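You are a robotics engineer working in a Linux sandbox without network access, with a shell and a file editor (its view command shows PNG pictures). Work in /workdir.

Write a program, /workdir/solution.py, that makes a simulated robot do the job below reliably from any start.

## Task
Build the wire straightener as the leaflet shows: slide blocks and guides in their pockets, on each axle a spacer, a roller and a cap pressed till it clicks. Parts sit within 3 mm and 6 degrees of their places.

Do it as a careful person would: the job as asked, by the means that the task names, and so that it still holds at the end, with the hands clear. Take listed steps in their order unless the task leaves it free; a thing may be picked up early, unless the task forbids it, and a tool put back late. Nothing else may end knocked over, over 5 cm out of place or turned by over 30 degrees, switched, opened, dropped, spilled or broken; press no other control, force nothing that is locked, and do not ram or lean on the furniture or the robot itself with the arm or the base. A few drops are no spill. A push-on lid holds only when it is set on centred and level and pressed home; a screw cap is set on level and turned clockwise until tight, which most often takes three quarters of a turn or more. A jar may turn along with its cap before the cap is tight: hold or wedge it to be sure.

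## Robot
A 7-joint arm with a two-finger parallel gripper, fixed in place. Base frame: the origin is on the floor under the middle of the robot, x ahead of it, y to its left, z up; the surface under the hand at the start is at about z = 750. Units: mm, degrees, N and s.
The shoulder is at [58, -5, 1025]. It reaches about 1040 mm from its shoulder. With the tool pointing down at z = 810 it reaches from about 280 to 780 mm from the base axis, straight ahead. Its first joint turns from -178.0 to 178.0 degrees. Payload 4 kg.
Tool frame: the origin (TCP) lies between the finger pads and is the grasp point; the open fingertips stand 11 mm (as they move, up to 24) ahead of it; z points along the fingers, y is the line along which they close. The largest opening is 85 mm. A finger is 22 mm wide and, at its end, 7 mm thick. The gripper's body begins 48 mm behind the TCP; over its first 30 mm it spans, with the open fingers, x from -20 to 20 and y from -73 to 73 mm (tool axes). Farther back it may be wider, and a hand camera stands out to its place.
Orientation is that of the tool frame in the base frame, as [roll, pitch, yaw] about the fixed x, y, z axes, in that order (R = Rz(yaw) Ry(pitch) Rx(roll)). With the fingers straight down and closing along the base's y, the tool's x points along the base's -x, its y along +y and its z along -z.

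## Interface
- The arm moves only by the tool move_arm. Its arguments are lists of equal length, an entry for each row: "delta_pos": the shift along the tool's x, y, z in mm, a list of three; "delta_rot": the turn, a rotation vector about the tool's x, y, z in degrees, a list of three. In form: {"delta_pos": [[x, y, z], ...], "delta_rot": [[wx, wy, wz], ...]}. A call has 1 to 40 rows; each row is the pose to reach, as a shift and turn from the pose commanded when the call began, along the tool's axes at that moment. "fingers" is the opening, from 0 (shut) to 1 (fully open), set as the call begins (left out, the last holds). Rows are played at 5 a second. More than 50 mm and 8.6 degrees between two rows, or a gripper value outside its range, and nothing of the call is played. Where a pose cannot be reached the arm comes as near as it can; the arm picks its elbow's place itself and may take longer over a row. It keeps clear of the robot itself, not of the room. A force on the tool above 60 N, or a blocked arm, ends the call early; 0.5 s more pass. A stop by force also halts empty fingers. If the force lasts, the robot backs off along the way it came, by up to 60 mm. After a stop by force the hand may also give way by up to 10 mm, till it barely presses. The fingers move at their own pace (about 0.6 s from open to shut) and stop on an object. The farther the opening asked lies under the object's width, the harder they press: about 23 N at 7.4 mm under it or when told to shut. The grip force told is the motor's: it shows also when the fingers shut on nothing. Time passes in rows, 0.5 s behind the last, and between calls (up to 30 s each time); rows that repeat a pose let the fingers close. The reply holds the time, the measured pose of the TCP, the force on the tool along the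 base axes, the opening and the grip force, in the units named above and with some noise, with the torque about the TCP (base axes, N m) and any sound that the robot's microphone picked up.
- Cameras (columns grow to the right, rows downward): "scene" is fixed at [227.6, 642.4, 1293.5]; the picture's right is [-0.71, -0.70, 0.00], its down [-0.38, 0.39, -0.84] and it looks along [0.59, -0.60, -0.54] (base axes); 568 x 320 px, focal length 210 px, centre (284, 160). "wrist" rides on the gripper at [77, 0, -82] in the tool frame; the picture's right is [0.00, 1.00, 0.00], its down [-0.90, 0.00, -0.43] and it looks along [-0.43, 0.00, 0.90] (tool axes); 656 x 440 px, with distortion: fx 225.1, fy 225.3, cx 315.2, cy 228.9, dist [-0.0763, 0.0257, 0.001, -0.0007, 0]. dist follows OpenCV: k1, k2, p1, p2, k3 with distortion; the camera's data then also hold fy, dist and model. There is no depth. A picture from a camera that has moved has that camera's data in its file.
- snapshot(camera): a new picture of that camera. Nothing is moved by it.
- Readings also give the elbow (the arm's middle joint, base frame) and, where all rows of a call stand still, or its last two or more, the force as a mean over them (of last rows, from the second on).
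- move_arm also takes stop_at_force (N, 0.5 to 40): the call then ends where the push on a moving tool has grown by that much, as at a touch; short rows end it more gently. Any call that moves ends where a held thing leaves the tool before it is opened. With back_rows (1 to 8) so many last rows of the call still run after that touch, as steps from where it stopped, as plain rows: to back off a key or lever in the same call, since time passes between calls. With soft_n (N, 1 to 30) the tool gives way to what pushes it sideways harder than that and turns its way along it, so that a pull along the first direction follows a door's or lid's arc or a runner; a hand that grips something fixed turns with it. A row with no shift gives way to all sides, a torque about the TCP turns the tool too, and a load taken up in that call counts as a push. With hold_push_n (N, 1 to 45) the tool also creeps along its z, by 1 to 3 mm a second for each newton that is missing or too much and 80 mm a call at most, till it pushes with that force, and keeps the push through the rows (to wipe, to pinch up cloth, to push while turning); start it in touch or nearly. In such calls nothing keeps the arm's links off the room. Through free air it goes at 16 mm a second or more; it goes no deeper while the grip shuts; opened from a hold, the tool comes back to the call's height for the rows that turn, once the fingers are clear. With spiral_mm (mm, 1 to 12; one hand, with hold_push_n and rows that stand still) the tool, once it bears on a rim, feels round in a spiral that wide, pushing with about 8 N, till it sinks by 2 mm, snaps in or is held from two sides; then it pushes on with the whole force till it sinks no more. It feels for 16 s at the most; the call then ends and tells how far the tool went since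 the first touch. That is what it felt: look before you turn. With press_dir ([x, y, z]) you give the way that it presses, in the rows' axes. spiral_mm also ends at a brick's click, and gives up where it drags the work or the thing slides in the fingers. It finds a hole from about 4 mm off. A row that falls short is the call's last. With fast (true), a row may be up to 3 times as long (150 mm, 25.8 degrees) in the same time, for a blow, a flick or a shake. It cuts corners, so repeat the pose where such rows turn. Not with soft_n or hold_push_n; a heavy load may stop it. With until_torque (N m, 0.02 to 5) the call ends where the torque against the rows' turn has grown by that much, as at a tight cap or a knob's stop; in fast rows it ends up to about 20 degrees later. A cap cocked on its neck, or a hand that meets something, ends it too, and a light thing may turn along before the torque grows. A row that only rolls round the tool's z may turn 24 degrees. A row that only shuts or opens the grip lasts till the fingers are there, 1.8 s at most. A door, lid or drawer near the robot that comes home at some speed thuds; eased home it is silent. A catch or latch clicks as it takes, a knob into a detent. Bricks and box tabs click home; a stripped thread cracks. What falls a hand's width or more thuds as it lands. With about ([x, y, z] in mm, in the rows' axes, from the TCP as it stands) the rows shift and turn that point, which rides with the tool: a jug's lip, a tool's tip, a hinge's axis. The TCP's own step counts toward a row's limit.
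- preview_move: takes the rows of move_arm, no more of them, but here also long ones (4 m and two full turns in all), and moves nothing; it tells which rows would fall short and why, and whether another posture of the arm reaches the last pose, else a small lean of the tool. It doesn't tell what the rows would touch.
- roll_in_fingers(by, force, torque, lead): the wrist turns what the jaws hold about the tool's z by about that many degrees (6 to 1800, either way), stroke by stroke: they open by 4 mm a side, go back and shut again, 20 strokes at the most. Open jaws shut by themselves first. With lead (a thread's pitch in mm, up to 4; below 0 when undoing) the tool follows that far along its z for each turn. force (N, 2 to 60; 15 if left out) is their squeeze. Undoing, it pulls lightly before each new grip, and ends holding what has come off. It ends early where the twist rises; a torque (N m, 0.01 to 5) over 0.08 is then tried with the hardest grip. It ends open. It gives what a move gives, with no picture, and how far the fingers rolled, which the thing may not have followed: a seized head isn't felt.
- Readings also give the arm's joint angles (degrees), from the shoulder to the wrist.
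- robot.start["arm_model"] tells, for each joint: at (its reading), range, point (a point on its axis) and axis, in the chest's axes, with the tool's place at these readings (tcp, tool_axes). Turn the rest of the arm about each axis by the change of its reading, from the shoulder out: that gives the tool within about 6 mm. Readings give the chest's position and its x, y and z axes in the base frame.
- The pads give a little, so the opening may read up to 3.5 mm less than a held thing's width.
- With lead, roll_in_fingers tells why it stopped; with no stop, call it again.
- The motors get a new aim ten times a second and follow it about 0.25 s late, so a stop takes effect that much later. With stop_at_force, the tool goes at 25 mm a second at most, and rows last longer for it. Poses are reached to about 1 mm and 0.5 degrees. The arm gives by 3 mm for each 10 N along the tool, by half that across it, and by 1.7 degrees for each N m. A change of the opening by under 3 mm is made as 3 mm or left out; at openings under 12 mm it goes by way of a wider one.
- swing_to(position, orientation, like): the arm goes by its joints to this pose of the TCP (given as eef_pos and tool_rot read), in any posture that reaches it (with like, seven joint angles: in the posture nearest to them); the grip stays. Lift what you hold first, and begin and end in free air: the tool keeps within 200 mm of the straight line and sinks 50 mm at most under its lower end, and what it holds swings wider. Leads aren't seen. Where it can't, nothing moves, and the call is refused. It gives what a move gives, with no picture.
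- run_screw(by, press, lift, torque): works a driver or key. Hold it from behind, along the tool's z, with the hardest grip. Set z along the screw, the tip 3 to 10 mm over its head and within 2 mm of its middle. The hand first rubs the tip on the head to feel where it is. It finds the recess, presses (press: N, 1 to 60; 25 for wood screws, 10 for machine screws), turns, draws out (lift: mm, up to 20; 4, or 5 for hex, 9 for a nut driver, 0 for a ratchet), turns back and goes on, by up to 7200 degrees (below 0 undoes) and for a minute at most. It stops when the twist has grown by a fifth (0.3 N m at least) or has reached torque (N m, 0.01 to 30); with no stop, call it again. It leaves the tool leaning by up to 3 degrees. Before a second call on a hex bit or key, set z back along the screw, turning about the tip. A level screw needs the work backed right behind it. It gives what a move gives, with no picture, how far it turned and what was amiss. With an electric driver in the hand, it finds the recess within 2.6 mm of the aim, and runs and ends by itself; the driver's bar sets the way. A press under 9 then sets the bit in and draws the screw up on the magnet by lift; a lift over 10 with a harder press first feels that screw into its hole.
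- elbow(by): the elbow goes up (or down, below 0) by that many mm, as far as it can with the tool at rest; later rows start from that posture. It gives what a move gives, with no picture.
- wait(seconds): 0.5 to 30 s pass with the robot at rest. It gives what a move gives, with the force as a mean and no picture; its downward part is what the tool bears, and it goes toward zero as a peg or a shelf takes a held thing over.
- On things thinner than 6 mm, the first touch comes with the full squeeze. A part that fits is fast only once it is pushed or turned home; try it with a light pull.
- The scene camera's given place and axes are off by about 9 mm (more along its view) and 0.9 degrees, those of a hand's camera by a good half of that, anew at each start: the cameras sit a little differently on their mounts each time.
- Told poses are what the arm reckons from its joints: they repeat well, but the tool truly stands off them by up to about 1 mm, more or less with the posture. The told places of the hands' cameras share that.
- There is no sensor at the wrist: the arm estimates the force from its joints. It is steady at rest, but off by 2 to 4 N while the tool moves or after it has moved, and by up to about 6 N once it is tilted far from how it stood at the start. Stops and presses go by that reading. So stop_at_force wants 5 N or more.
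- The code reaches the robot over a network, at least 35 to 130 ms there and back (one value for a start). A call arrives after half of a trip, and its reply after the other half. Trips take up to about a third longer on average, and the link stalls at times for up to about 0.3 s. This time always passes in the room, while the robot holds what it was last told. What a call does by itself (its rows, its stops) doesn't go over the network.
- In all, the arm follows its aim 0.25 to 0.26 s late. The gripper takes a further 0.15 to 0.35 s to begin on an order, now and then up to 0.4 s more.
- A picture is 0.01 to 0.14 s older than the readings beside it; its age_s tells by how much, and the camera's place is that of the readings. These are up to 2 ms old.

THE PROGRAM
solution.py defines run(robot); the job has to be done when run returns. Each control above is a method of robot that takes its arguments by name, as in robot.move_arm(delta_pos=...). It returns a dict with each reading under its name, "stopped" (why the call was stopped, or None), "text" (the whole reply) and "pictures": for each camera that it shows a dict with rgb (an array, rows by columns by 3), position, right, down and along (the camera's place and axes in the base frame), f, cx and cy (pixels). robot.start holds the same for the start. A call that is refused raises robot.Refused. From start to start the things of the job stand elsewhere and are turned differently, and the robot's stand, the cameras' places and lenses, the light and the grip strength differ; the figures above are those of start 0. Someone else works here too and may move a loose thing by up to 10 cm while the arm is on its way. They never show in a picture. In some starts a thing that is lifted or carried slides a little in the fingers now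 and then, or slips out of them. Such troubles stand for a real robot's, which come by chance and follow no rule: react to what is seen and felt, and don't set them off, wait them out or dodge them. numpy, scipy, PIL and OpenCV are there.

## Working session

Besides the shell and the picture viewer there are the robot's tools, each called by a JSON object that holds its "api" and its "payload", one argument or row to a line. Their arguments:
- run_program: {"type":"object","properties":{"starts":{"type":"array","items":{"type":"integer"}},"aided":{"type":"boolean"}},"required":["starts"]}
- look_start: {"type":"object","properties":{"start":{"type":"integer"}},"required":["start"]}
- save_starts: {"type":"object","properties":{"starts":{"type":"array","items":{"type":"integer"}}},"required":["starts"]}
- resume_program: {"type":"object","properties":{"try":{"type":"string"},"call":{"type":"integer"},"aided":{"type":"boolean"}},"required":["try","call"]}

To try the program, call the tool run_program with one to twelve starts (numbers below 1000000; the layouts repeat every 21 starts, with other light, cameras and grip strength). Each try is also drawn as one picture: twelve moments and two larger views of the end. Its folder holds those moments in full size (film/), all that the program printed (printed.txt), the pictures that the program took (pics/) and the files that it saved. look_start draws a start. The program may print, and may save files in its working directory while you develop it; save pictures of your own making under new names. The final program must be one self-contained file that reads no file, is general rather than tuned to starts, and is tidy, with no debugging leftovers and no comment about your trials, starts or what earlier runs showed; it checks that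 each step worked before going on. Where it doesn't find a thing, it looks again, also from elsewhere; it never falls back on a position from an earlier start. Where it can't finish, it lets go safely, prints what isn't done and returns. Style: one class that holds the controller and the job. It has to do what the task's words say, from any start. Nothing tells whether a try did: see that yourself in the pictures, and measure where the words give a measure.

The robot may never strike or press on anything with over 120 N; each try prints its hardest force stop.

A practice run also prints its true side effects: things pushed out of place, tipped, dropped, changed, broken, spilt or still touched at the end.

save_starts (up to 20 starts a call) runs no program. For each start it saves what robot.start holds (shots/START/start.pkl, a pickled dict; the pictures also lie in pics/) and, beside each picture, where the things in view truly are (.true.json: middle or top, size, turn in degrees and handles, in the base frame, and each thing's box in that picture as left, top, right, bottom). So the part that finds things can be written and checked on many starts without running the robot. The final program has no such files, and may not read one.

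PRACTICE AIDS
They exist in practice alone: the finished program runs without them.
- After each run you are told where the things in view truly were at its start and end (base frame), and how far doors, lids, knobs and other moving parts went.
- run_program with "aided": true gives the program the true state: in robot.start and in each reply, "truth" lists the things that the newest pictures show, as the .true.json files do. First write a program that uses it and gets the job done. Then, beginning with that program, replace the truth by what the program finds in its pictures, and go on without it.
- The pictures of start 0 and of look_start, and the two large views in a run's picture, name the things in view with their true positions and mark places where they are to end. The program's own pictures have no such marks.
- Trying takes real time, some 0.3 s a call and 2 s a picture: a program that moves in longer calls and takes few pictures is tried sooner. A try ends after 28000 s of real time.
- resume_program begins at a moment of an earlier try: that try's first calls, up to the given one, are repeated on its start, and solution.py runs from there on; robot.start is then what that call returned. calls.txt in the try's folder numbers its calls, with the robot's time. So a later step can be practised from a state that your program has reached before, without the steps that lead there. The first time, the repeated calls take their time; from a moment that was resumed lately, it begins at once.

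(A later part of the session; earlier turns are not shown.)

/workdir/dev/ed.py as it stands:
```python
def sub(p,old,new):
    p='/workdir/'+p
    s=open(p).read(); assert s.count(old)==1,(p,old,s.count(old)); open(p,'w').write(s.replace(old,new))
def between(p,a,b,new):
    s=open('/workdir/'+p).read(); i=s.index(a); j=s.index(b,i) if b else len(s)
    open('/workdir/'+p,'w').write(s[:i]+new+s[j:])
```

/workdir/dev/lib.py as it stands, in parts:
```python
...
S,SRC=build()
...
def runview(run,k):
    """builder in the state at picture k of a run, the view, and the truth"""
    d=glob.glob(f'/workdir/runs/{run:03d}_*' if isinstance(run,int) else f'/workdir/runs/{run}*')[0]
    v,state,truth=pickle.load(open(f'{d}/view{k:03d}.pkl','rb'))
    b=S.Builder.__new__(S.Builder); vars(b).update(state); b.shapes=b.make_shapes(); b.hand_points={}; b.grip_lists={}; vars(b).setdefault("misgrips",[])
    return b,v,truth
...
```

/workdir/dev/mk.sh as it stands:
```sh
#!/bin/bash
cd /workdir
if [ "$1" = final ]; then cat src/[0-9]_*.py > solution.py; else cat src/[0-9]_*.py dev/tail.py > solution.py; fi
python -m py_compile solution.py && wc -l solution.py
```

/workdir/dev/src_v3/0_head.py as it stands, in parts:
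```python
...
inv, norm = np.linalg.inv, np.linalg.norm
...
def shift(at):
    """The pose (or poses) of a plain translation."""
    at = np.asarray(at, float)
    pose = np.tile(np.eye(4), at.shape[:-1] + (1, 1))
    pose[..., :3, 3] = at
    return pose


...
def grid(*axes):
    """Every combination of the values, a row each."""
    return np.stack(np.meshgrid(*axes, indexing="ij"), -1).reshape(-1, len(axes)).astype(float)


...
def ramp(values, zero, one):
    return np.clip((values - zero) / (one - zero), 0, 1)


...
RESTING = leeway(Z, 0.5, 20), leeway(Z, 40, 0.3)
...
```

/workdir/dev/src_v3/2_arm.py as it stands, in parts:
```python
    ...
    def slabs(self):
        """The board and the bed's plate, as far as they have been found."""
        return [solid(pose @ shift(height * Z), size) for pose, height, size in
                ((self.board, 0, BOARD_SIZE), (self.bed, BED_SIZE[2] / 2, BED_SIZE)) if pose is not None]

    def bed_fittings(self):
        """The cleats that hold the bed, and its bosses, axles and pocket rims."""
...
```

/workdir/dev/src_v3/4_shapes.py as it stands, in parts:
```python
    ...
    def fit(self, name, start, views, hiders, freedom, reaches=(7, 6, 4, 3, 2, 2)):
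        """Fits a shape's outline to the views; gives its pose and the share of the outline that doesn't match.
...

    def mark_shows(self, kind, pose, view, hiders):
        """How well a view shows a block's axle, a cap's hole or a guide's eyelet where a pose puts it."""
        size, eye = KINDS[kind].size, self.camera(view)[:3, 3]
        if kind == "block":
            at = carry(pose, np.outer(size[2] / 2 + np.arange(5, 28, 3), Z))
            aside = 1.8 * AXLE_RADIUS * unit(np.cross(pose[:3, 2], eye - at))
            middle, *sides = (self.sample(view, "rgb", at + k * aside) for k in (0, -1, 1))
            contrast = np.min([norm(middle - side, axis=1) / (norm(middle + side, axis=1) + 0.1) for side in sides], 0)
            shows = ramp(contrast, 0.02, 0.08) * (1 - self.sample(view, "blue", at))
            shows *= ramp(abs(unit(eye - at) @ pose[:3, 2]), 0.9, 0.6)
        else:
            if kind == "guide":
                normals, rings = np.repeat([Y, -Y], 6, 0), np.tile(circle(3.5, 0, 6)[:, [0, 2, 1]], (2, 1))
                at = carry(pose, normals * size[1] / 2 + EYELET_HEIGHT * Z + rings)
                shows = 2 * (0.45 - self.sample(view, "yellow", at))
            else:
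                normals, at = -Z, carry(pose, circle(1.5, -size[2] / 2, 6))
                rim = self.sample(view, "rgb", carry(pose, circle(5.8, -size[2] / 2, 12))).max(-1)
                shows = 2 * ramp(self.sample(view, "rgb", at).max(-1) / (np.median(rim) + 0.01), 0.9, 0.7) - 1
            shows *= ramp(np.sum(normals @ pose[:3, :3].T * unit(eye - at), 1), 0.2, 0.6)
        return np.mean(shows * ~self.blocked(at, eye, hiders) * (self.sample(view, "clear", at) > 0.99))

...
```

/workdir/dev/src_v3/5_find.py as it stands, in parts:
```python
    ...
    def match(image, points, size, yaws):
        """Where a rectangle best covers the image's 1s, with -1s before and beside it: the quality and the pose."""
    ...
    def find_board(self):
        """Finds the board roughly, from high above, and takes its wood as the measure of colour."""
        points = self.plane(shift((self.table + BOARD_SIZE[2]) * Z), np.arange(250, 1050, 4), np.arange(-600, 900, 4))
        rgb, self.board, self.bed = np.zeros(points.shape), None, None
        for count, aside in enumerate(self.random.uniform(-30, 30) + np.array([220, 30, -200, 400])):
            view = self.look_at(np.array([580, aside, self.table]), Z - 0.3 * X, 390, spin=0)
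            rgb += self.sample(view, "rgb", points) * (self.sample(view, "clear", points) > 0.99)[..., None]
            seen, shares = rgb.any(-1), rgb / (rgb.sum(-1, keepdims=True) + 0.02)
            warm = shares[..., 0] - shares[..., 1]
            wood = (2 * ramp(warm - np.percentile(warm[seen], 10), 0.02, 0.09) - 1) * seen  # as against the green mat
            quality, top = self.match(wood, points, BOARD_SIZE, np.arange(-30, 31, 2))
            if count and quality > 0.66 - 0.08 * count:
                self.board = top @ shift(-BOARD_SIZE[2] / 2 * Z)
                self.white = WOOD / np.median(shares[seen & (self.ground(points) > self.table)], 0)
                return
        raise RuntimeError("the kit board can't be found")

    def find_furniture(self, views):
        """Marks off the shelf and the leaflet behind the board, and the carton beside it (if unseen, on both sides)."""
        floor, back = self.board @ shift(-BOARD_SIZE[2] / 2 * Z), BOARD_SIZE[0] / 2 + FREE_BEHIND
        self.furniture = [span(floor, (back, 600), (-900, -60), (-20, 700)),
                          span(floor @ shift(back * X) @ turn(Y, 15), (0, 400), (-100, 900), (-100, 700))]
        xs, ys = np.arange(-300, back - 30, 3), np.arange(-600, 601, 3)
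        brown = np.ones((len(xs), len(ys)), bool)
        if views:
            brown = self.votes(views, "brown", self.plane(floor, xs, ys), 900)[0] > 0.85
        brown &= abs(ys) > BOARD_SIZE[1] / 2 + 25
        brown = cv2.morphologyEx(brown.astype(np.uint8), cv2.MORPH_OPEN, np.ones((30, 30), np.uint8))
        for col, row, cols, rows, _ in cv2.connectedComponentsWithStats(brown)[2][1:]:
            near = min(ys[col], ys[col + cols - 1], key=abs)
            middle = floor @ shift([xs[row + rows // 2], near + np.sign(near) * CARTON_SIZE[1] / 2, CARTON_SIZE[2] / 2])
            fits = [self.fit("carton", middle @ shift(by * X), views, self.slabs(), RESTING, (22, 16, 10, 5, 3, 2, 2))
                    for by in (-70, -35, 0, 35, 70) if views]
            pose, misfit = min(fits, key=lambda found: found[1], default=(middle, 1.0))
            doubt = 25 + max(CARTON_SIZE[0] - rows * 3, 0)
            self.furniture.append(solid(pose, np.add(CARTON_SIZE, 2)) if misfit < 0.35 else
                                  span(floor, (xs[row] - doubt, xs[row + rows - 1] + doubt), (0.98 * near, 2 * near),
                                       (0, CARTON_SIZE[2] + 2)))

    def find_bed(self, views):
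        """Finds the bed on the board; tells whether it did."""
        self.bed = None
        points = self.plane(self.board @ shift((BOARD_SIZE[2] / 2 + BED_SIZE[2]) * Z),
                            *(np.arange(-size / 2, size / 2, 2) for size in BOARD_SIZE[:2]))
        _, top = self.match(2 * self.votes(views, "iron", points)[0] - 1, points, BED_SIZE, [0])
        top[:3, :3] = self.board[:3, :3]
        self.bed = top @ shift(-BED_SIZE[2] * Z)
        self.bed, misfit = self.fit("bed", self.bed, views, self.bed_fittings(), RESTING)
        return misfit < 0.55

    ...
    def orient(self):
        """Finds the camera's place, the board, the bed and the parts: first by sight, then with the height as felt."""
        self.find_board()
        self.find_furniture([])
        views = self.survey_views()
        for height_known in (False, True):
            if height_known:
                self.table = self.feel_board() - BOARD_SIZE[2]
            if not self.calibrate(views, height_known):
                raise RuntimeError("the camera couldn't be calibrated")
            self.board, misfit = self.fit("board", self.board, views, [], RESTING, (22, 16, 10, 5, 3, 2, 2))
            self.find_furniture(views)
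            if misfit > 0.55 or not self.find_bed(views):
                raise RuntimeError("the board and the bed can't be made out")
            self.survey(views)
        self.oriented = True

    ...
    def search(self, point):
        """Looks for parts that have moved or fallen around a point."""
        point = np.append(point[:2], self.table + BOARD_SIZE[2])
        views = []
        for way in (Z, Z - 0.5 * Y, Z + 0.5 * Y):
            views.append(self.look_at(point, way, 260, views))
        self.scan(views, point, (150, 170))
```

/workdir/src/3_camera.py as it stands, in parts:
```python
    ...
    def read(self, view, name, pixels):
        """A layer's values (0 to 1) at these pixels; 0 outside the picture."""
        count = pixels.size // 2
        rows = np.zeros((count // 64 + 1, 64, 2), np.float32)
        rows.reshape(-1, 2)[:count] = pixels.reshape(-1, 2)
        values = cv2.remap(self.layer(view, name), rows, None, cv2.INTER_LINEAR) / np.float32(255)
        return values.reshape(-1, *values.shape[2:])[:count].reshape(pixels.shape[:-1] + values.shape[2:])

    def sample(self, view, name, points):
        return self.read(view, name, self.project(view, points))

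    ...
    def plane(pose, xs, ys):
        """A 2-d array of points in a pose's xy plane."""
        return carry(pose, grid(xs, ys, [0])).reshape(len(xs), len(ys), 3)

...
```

View /tmp/a.png

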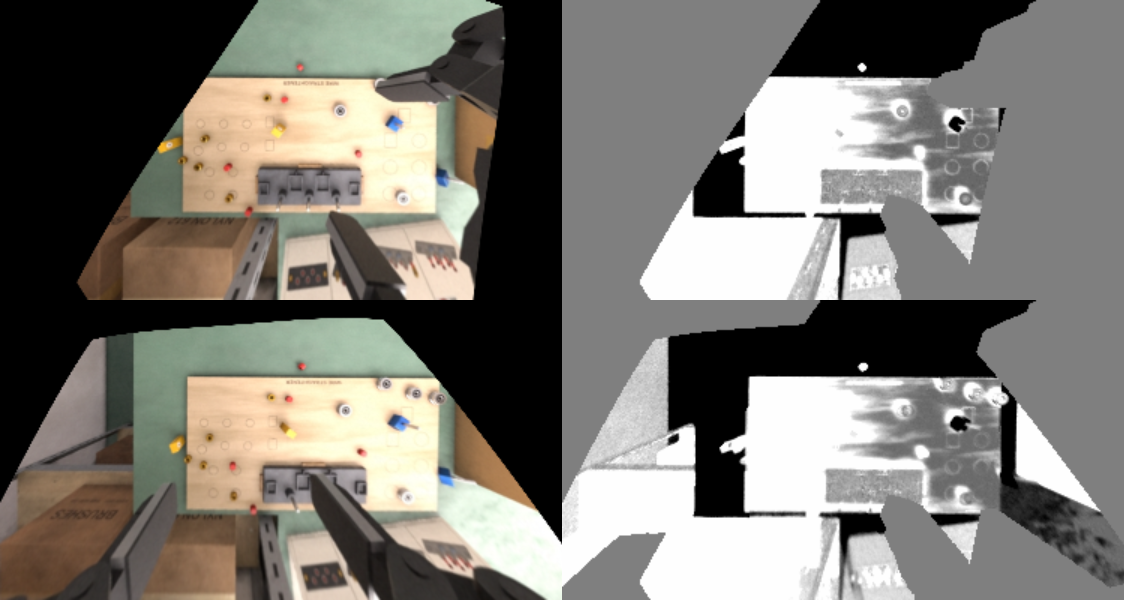

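```bash
cd /workdir/dev; export OMP_NUM_THREADS=1 OPENBLAS_NUM_THREADS=1; grep -h -m1 "fit bed n1[0-9]" ../runs/0{1[6-9],2[2-4]}_*/log.txt | awk '{print $NF}' | sort | uniq -c | tr '\n' ' '; cat > t_board2.py <<'E'
from lib import *
import os
res={}
for d in sorted(glob.glob('/workdir/runs/01[6-9]_*')+glob.glob('/workdir/runs/02[2-4]_*')):
    run=os.path.basename(d)
    b,v,truth=runview(run,2); v1=runview(run,1)[1]
    bt=runview(run,22)[0]; true=bt.bed[:2,3]-[100,0]
    points = b.plane(S.shift(762*S.Z), np.arange(250, 1050, 4), np.arange(-600, 900, 4))
    rgb=np.zeros(points.shape)
    for w in (v1,v):
        w.maps={}
        rgb += b.sample(w, "rgb", points) * (b.sample(w, "clear", points) > 0.99)[..., None]
    seen, shares = rgb.any(-1), rgb / (rgb.sum(-1, keepdims=True) + 0.02)
    warm = shares[..., 0] - shares[..., 1]
    for lo,hi in ((.02,.09),(.02,.06),(.015,.05),(.025,.07)):
        wood = (2 * S.ramp(warm - np.percentile(warm[seen], 10), lo,hi) - 1) * seen
        q,top=b.match(wood, points, S.BOARD_SIZE, np.arange(-6, 7, 2))
        res.setdefault((lo,hi),[]).append((np.linalg.norm(top[:2,3]-true),q))
for k,r in res.items():
    r=np.array(r); print(k,'err',np.sort(r[:,0])[-6:],'median',np.median(r[:,0]).round(1),'q',np.sort(r[:,1])[:5])
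E
python t_board2.py
```

```text
      1 m0.05       4 m0.07       4 m0.08       5 m0.09       8 m0.10      14 m0.11       7 m0.12       1 m0.13       3 m0.14       2 m0.15       1 m0.16       1 m0.18       2 m0.19 (0.02, 0.09) err [13.49 13.62 14.38 14.46 32.   47.89] median 6.5 q [0.61 0.69 0.75 0.78 0.8 ]
(0.02, 0.06) err [13.16 13.62 13.77 14.38 14.46 34.52] median 8.2 q [0.71 0.71 0.76 0.79 0.81]
(0.015, 0.05) err [13.77 14.38 14.46 14.94 17.1  34.52] median 9.5 q [0.71 0.73 0.76 0.78 0.79]
(0.025, 0.07) err [12.7  13.62 14.38 14.46 17.77 32.  ] median 7.2 q [0.66 0.71 0.76 0.79 0.81]
```

```bash
cd /workdir/dev; export OMP_NUM_THREADS=1 OPENBLAS_NUM_THREADS=1; cat > e1.py <<'E'
from ed import *
F='src/5_find.py'
sub(F,'0.02, 0.09) - 1) * seen','0.02, 0.06) - 1) * seen')
sub(F,'quality > 0.66 - 0.08 * count','quality > 0.76 - 0.1 * count')
between(F,'''            fits = [self.fit("carton"''','''            doubt = 25''','''            pose, misfit = self.fit_large("carton", middle, views, self.slabs()) if views else (middle, 1.0)
''')
sub(F,'''self.fit("board", self.board, views, [], RESTING, (22, 16, 10, 5, 3, 2, 2))''','''self.fit_large("board", self.board, views, [])''')
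sub(F,'if misfit > 0.55 or not self.find_bed','if misfit > 0.35 or not self.find_bed')
sub(F,'''self.bed_fittings(), RESTING)
        return misfit < 0.55''','''self.bed_fittings(), RESTING)
        return misfit < 0.4''')
sub('src/4_shapes.py','''    def mark_shows(''','''    def fit_large(self, name, start, views, hiders):
        """Fits a large thing whose place is known only roughly, from first guesses ever farther out."""
        fits = []
        for by in sorted(grid(*[np.arange(-70, 71, 35)] * 2, [0]), key=norm):
            fits.append(self.fit(name, start @ shift(by), views, hiders, RESTING, (22, 16, 10, 5, 3, 2, 2)))
            if fits[-1][1] < 0.18:
                break
        return min(fits, key=lambda found: found[1])

    def mark_shows(''')
E
python e1.py; cat > t_tmp.py <<'E'
from lib import *
import os,re,time
rng=np.random.default_rng(0)
for d in sorted(glob.glob('/workdir/runs/02[2-4]_*')):
    run=os.path.basename(d)
    m=re.search(r' p(\d+) +fit carton n(\d+)',open(d+'/log.txt').read())
    k1=int(m.group(1)); n=int(m.group(2))
    b=runview(run,k1+1)[0]
    V=[runview(run,k)[1] for k in range(k1-n+1,k1+1)]
    for v in V: v.maps={}
    true=b.bed[:2,3]-[100,0]; start=b.board.copy(); start[:2,3]=true+rng.uniform(-1,1,2)*[40,80]
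    t=time.time(); b.board,m=b.fit_large('board',start,V,[]); t=time.time()-t
    b.bed=None; b.find_furniture(V)
    print(run[9:],(b.board[:2,3]-true).round(0),round(m,2),'t%.1f'%t,[(f.pose[:2,3]-true).round(0).tolist() for f in b.furniture[2:]],end=' | ')
E
python t_tmp.py
```

```text
112 [0. 0.] 0.13 t0.6 [[-25.0, 511.0]] | 124 [0. 0.] 0.11 t1.2 [[-24.0, 511.0]] | 151 [0. 0.] 0.06 t0.5 [[-25.0, 511.0]] | 154 [-0.  0.] 0.12 t0.5 [[-25.0, 511.0]] | 161 [1. 0.] 0.13 t0.5 [[-24.0, 511.0]] | 166 [0. 0.] 0.08 t1.3 [[-24.0, 511.0]] | 168 [0. 0.] 0.06 t1.3 [[-24.0, 511.0]] | 169 [1. 1.] 0.07 t0.6 [[-24.0, 512.0]] | 170 [0. 0.] 0.1 t0.4 [[-25.0, 511.0]] | 171 [1. 0.] 0.07 t0.4 [[-24.0, 511.0]] | 173 [-0.  0.] 0.11 t0.6 [[-25.0, 511.0]] | 174 [0. 1.] 0.08 t0.4 [[-25.0, 511.0]] | 176 [0. 0.] 0.08 t0.4 [[-24.0, 511.0]] | 177 [0. 0.] 0.07 t0.8 [[-25.0, 511.0]] | 178 [0. 0.] 0.11 t0.4 [[-24.0, 511.0]] | 179 [0. 0.] 0.1 t0.4 [[-25.0, 511.0]] | 180 [ 1. -0.] 0.15 t0.4 [[-24.0, 510.0]] | 181 [0. 0.] 0.1 t0.4 [[-24.0, 511.0]] | 172 [0. 0.] 0.06 t0.6 [[-25.0, 511.0]] | 175 [0. 0.] 0.13 t0.4 [[-24.0, 511.0]] | 182 [0. 0.] 0.12 t0.4 [[-25.0, 511.0]] | 183 [0. 1.] 0.08 t0.4 [[-24.0, 512.0]] | 184 [0. 0.] 0.07 t0.5 [[-24.0, 511.0]] | 185 [0. 0.] 0.13 t0.4 [[-25.0, 511.0]] | 186 [0. 0.] 0.09 t0.5 [[-24.0, 511.0]] | 187 [1. 0.] 0.08 t0.6 [[-24.0, 511.0]] | 5001 [0. 1.] 0.07 t0.6 [[-25.0, 512.0]] | 5002 [0. 1.] 0.07 t0.6 [[-25.0, 511.0]] | 5003 [0. 1.] 0.09 t0.5 [[-24.0, 511.0]] | 5004 [0. 0.] 0.08 t1.2 [[-24.0, 511.0]] | 
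```

{"api": "save_starts", "payload": {
  "starts": [2100,2101,2102,2103,2104,2105,2106,2107,2108,2109,2110,2111,2112,2113,2114,2115,2116,2117,2118,2119]
}}

```text
shots/2100: start.pkl, pics/000_scene.true.json, pics/000_wrist.true.json
shots/2101: start.pkl, pics/000_scene.true.json, pics/000_wrist.true.json
shots/2102: start.pkl, pics/000_scene.true.json, pics/000_wrist.true.json
shots/2103: start.pkl, pics/000_scene.true.json, pics/000_wrist.true.json
shots/2104: start.pkl, pics/000_scene.true.json, pics/000_wrist.true.json
shots/2105: start.pkl, pics/000_scene.true.json, pics/000_wrist.true.json
shots/2106: start.pkl, pics/000_scene.true.json, pics/000_wrist.true.json
shots/2107: start.pkl, pics/000_scene.true.json, pics/000_wrist.true.json
shots/2108: start.pkl, pics/000_scene.true.json, pics/000_wrist.true.json
shots/2109: start.pkl, pics/000_scene.true.json, pics/000_wrist.true.json
shots/2110: start.pkl, pics/000_scene.true.json, pics/000_wrist.true.json
shots/2111: start.pkl, pics/000_scene.true.json, pics/000_wrist.true.json
shots/2112: start.pkl, pics/000_scene.true.json, pics/000_wrist.true.json
shots/2113: start.pkl, pics/000_scene.true.json, pics/000_wrist.true.json
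shots/2114: start.pkl, pics/000_scene.true.json, pics/000_wrist.true.json
shots/2115: start.pkl, pics/000_scene.true.json, pics/000_wrist.true.json
shots/2116: start.pkl, pics/000_scene.true.json, pics/000_wrist.true.json
shots/2117: start.pkl, pics/000_scene.true.json, pics/000_wrist.true.json
shots/2118: start.pkl, pics/000_scene.true.json, pics/000_wrist.true.json
shots/2119: start.pkl, pics/000_scene.true.json, pics/000_wrist.true.json
```

```bash
cd /workdir; ls shots | tr '\n' ' '; ls shots/2100 shots/2100/pics
```

```text
0 1 10 105 106 107 108 109 11 110 111 112 113 114 115 116 117 118 119 12 120 121 122 123 124 126 127 128 129 13 130 131 132 133 134 135 136 137 138 139 14 140 141 142 143 144 145 15 16 17 18 19 2 2100 2101 2102 2103 2104 2105 2106 2107 2108 2109 2110 2111 2112 2113 2114 2115 2116 2117 2118 2119 3 4 5 6 7 8 9 shots/2100:
pics
start.pkl

shots/2100/pics:
000_scene.json
000_scene.png
000_scene.true.json
000_wrist.json
000_wrist.png
000_wrist.true.json
```

{"api": "save_starts", "payload": {
  "starts": [2121,2122,2123,2124,2125,2126,2127,2128,2129,2130,2131,2132,2133,2134,2135,2136,2137,2138,2139,2140]
}}

```text
shots/2121: start.pkl, pics/000_scene.true.json, pics/000_wrist.true.json
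shots/2122: start.pkl, pics/000_scene.true.json, pics/000_wrist.true.json
shots/2123: start.pkl, pics/000_scene.true.json, pics/000_wrist.true.json
shots/2124: start.pkl, pics/000_scene.true.json, pics/000_wrist.true.json
shots/2125: start.pkl, pics/000_scene.true.json, pics/000_wrist.true.json
shots/2126: start.pkl, pics/000_scene.true.json, pics/000_wrist.true.json
shots/2127: start.pkl, pics/000_scene.true.json, pics/000_wrist.true.json
shots/2128: start.pkl, pics/000_scene.true.json, pics/000_wrist.true.json
shots/2129: start.pkl, pics/000_scene.true.json, pics/000_wrist.true.json
shots/2130: start.pkl, pics/000_scene.true.json, pics/000_wrist.true.json
shots/2131: start.pkl, pics/000_scene.true.json, pics/000_wrist.true.json
shots/2132: start.pkl, pics/000_scene.true.json, pics/000_wrist.true.json
shots/2133: start.pkl, pics/000_scene.true.json, pics/000_wrist.true.json
shots/2134: start.pkl, pics/000_scene.true.json, pics/000_wrist.true.json
shots/2135: start.pkl, pics/000_scene.true.json, pics/000_wrist.true.json
shots/2136: start.pkl, pics/000_scene.true.json, pics/000_wrist.true.json
shots/2137: start.pkl, pics/000_scene.true.json, pics/000_wrist.true.json
shots/2138: start.pkl, pics/000_scene.true.json, pics/000_wrist.true.json
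shots/2139: start.pkl, pics/000_scene.true.json, pics/000_wrist.true.json
shots/2140: start.pkl, pics/000_scene.true.json, pics/000_wrist.true.json
```

{"api": "save_starts", "payload": {
  "starts": [2142,2143,2144,2145,2146,2147,2148,2149,2150,2151,2152,2153,2154,2155,2156,2157,2158,2159,2160,2161]
}}

```text
shots/2142: start.pkl, pics/000_scene.true.json, pics/000_wrist.true.json
shots/2143: start.pkl, pics/000_scene.true.json, pics/000_wrist.true.json
shots/2144: start.pkl, pics/000_scene.true.json, pics/000_wrist.true.json
shots/2145: start.pkl, pics/000_scene.true.json, pics/000_wrist.true.json
shots/2146: start.pkl, pics/000_scene.true.json, pics/000_wrist.true.json
shots/2147: start.pkl, pics/000_scene.true.json, pics/000_wrist.true.json
shots/2148: start.pkl, pics/000_scene.true.json, pics/000_wrist.true.json
shots/2149: start.pkl, pics/000_scene.true.json, pics/000_wrist.true.json
shots/2150: start.pkl, pics/000_scene.true.json, pics/000_wrist.true.json
shots/2151: start.pkl, pics/000_scene.true.json, pics/000_wrist.true.json
shots/2152: start.pkl, pics/000_scene.true.json, pics/000_wrist.true.json
shots/2153: start.pkl, pics/000_scene.true.json, pics/000_wrist.true.json
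shots/2154: start.pkl, pics/000_scene.true.json, pics/000_wrist.true.json
shots/2155: start.pkl, pics/000_scene.true.json, pics/000_wrist.true.json
shots/2156: start.pkl, pics/000_scene.true.json, pics/000_wrist.true.json
shots/2157: start.pkl, pics/000_scene.true.json, pics/000_wrist.true.json
shots/2158: start.pkl, pics/000_scene.true.json, pics/000_wrist.true.json
shots/2159: start.pkl, pics/000_scene.true.json, pics/000_wrist.true.json
shots/2160: start.pkl, pics/000_scene.true.json, pics/000_wrist.true.json
shots/2161: start.pkl, pics/000_scene.true.json, pics/000_wrist.true.json
```

{"api": "save_starts", "payload": {
  "starts": [2163,2164,2165,2166,2167,2168,2169,2170,2171,2172,2173,2174,2175,2176,2177,2178,2179,2180,2181,2182]
}}

```text
shots/2163: start.pkl, pics/000_scene.true.json, pics/000_wrist.true.json
shots/2164: start.pkl, pics/000_scene.true.json, pics/000_wrist.true.json
shots/2165: start.pkl, pics/000_scene.true.json, pics/000_wrist.true.json
shots/2166: start.pkl, pics/000_scene.true.json, pics/000_wrist.true.json
shots/2167: start.pkl, pics/000_scene.true.json, pics/000_wrist.true.json
shots/2168: start.pkl, pics/000_scene.true.json, pics/000_wrist.true.json
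shots/2169: start.pkl, pics/000_scene.true.json, pics/000_wrist.true.json
shots/2170: start.pkl, pics/000_scene.true.json, pics/000_wrist.true.json
shots/2171: start.pkl, pics/000_scene.true.json, pics/000_wrist.true.json
shots/2172: start.pkl, pics/000_scene.true.json, pics/000_wrist.true.json
shots/2173: start.pkl, pics/000_scene.true.json, pics/000_wrist.true.json
shots/2174: start.pkl, pics/000_scene.true.json, pics/000_wrist.true.json
shots/2175: start.pkl, pics/000_scene.true.json, pics/000_wrist.true.json
shots/2176: start.pkl, pics/000_scene.true.json, pics/000_wrist.true.json
shots/2177: start.pkl, pics/000_scene.true.json, pics/000_wrist.true.json
shots/2178: start.pkl, pics/000_scene.true.json, pics/000_wrist.true.json
shots/2179: start.pkl, pics/000_scene.true.json, pics/000_wrist.true.json
shots/2180: start.pkl, pics/000_scene.true.json, pics/000_wrist.true.json
shots/2181: start.pkl, pics/000_scene.true.json, pics/000_wrist.true.json
shots/2182: start.pkl, pics/000_scene.true.json, pics/000_wrist.true.json
```

{"api": "save_starts", "payload": {
  "starts": [2184,2185,2186,2187,2188,2189,2190,2191,2192,2193,2194,2195,2196,2197,2198,2199,2200,2201,2202,2203]
}}

```text
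shots/2184: start.pkl, pics/000_scene.true.json, pics/000_wrist.true.json
shots/2185: start.pkl, pics/000_scene.true.json, pics/000_wrist.true.json
shots/2186: start.pkl, pics/000_scene.true.json, pics/000_wrist.true.json
shots/2187: start.pkl, pics/000_scene.true.json, pics/000_wrist.true.json
shots/2188: start.pkl, pics/000_scene.true.json, pics/000_wrist.true.json
shots/2189: start.pkl, pics/000_scene.true.json, pics/000_wrist.true.json
shots/2190: start.pkl, pics/000_scene.true.json, pics/000_wrist.true.json
shots/2191: start.pkl, pics/000_scene.true.json, pics/000_wrist.true.json
shots/2192: start.pkl, pics/000_scene.true.json, pics/000_wrist.true.json
shots/2193: start.pkl, pics/000_scene.true.json, pics/000_wrist.true.json
shots/2194: start.pkl, pics/000_scene.true.json, pics/000_wrist.true.json
shots/2195: start.pkl, pics/000_scene.true.json, pics/000_wrist.true.json
shots/2196: start.pkl, pics/000_scene.true.json, pics/000_wrist.true.json
shots/2197: start.pkl, pics/000_scene.true.json, pics/000_wrist.true.json
shots/2198: start.pkl, pics/000_scene.true.json, pics/000_wrist.true.json
shots/2199: start.pkl, pics/000_scene.true.json, pics/000_wrist.true.json
shots/2200: start.pkl, pics/000_scene.true.json, pics/000_wrist.true.json
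shots/2201: start.pkl, pics/000_scene.true.json, pics/000_wrist.true.json
shots/2202: start.pkl, pics/000_scene.true.json, pics/000_wrist.true.json
shots/2203: start.pkl, pics/000_scene.true.json, pics/000_wrist.true.json
```

```bash
cd /workdir/dev; cat > t_light.py <<'E'
import glob,cv2,numpy as np,os
rows=[]
for d in glob.glob('/workdir/shots/*'):
    n=int(os.path.basename(d)); im=cv2.imread(d+'/pics/000_wrist.png')[...,::-1].astype(np.float32)
    c=im[20:260,100:560]; g=c.mean(-1)
    sh=c/(c.sum(-1,keepdims=True)+1); wood=(sh[...,0]-sh[...,2]>np.percentile(sh[...,0]-sh[...,2],60))&(g>np.percentile(g,40))
    w=np.median(sh[wood],0)
    noise=np.median(abs(g-cv2.medianBlur(g,3))[wood])+np.mean(np.minimum(abs(g-cv2.blur(g,(3,3))),6)[wood])
    lap=np.percentile(abs(cv2.GaussianBlur(g,(0,0),.7)-cv2.GaussianBlur(g,(0,0),1.4)),99.5)/np.percentile(abs(cv2.GaussianBlur(g,(0,0),2)-cv2.GaussianBlur(g,(0,0),4)),99.5)
    rows.append((n,(c.max(-1)>252).mean(),(c.min(-1)>245).mean(),np.median(g[wood]),w[0]-w[2],w[1],noise/np.median(g[wood])*100,lap))
R=np.array(rows); np.set_printoptions(suppress=True,precision=3,linewidth=200)
done={int(d.split('start')[1]) for d in glob.glob('/workdir/runs/0*') if int(os.path.basename(d)[:3])>=15}
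for k,name in enumerate(['clip','white','bright','warm','green','noise','sharp'],1):
    o=np.argsort(R[:,k]); f=lambda ix:' '.join(f"{int(R[i,0])}{'*' if R[i,0] in done else ''}:{R[i,k]:.3g}" for i in ix)
    print(name,'LOW',f(o[:4]),'| HIGH',f(o[::-1][:5]))
E
python t_light.py
```

```text
clip LOW 2100:0 2127:0 2169:0 2110:0 | HIGH 2165:0.572 143*:0.131 2130:0.109 2178:0.0979 5:0.0805
white LOW 2100:0 3*:0 2127:0 2169:0 | HIGH 2165:0.223 2123:0.00197 2130:0.0019 2157:0.00132 2135:0.00123
bright LOW 114*:106 2133:111 2169:113 2122:115 | HIGH 2165:241 143*:215 2178:209 2130:205 2152:199
warm LOW 1*:-0.0643 3*:-0.0325 2157:-0.03 2151:-0.023 | HIGH 2169:0.204 140*:0.186 2137:0.182 2138:0.173 2122:0.172
green LOW 2137:0.326 2138:0.326 137:0.327 106:0.328 | HIGH 2102:0.368 2196:0.368 117*:0.368 109:0.367 2151:0.366
noise LOW 2130:0.579 2165:0.579 143*:0.653 2185:0.663 | HIGH 2111:2.23 1*:2.19 2148:2.17 2192:2.15 120*:2.14
sharp LOW 132:0.453 2154:0.456 2163:0.457 106:0.462 | HIGH 2109:0.913 120*:0.909 2123:0.899 129:0.889 2135:0.888
```

```bash
cd /workdir/dev; python - <<'E'
import cv2,numpy as np
ns=[2165,2130,2178,2133,2169,2157,2151,2137,2102,2111,2154,2163]
ims=[]
for n in ns:
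    im=cv2.resize(cv2.imread(f'/workdir/shots/{n}/pics/000_wrist.png'),None,fx=.55,fy=.55,interpolation=cv2.INTER_AREA); cv2.putText(im,str(n),(3,16),0,.6,(0,0,255),2); ims.append(im)
cv2.imwrite('/tmp/a.png',np.vstack([np.hstack(ims[i:i+4]) for i in (0,4,8)]))
E
./mk.sh; awk 'length>120' ../src/*.py
```

```text
1610 solution.py
```

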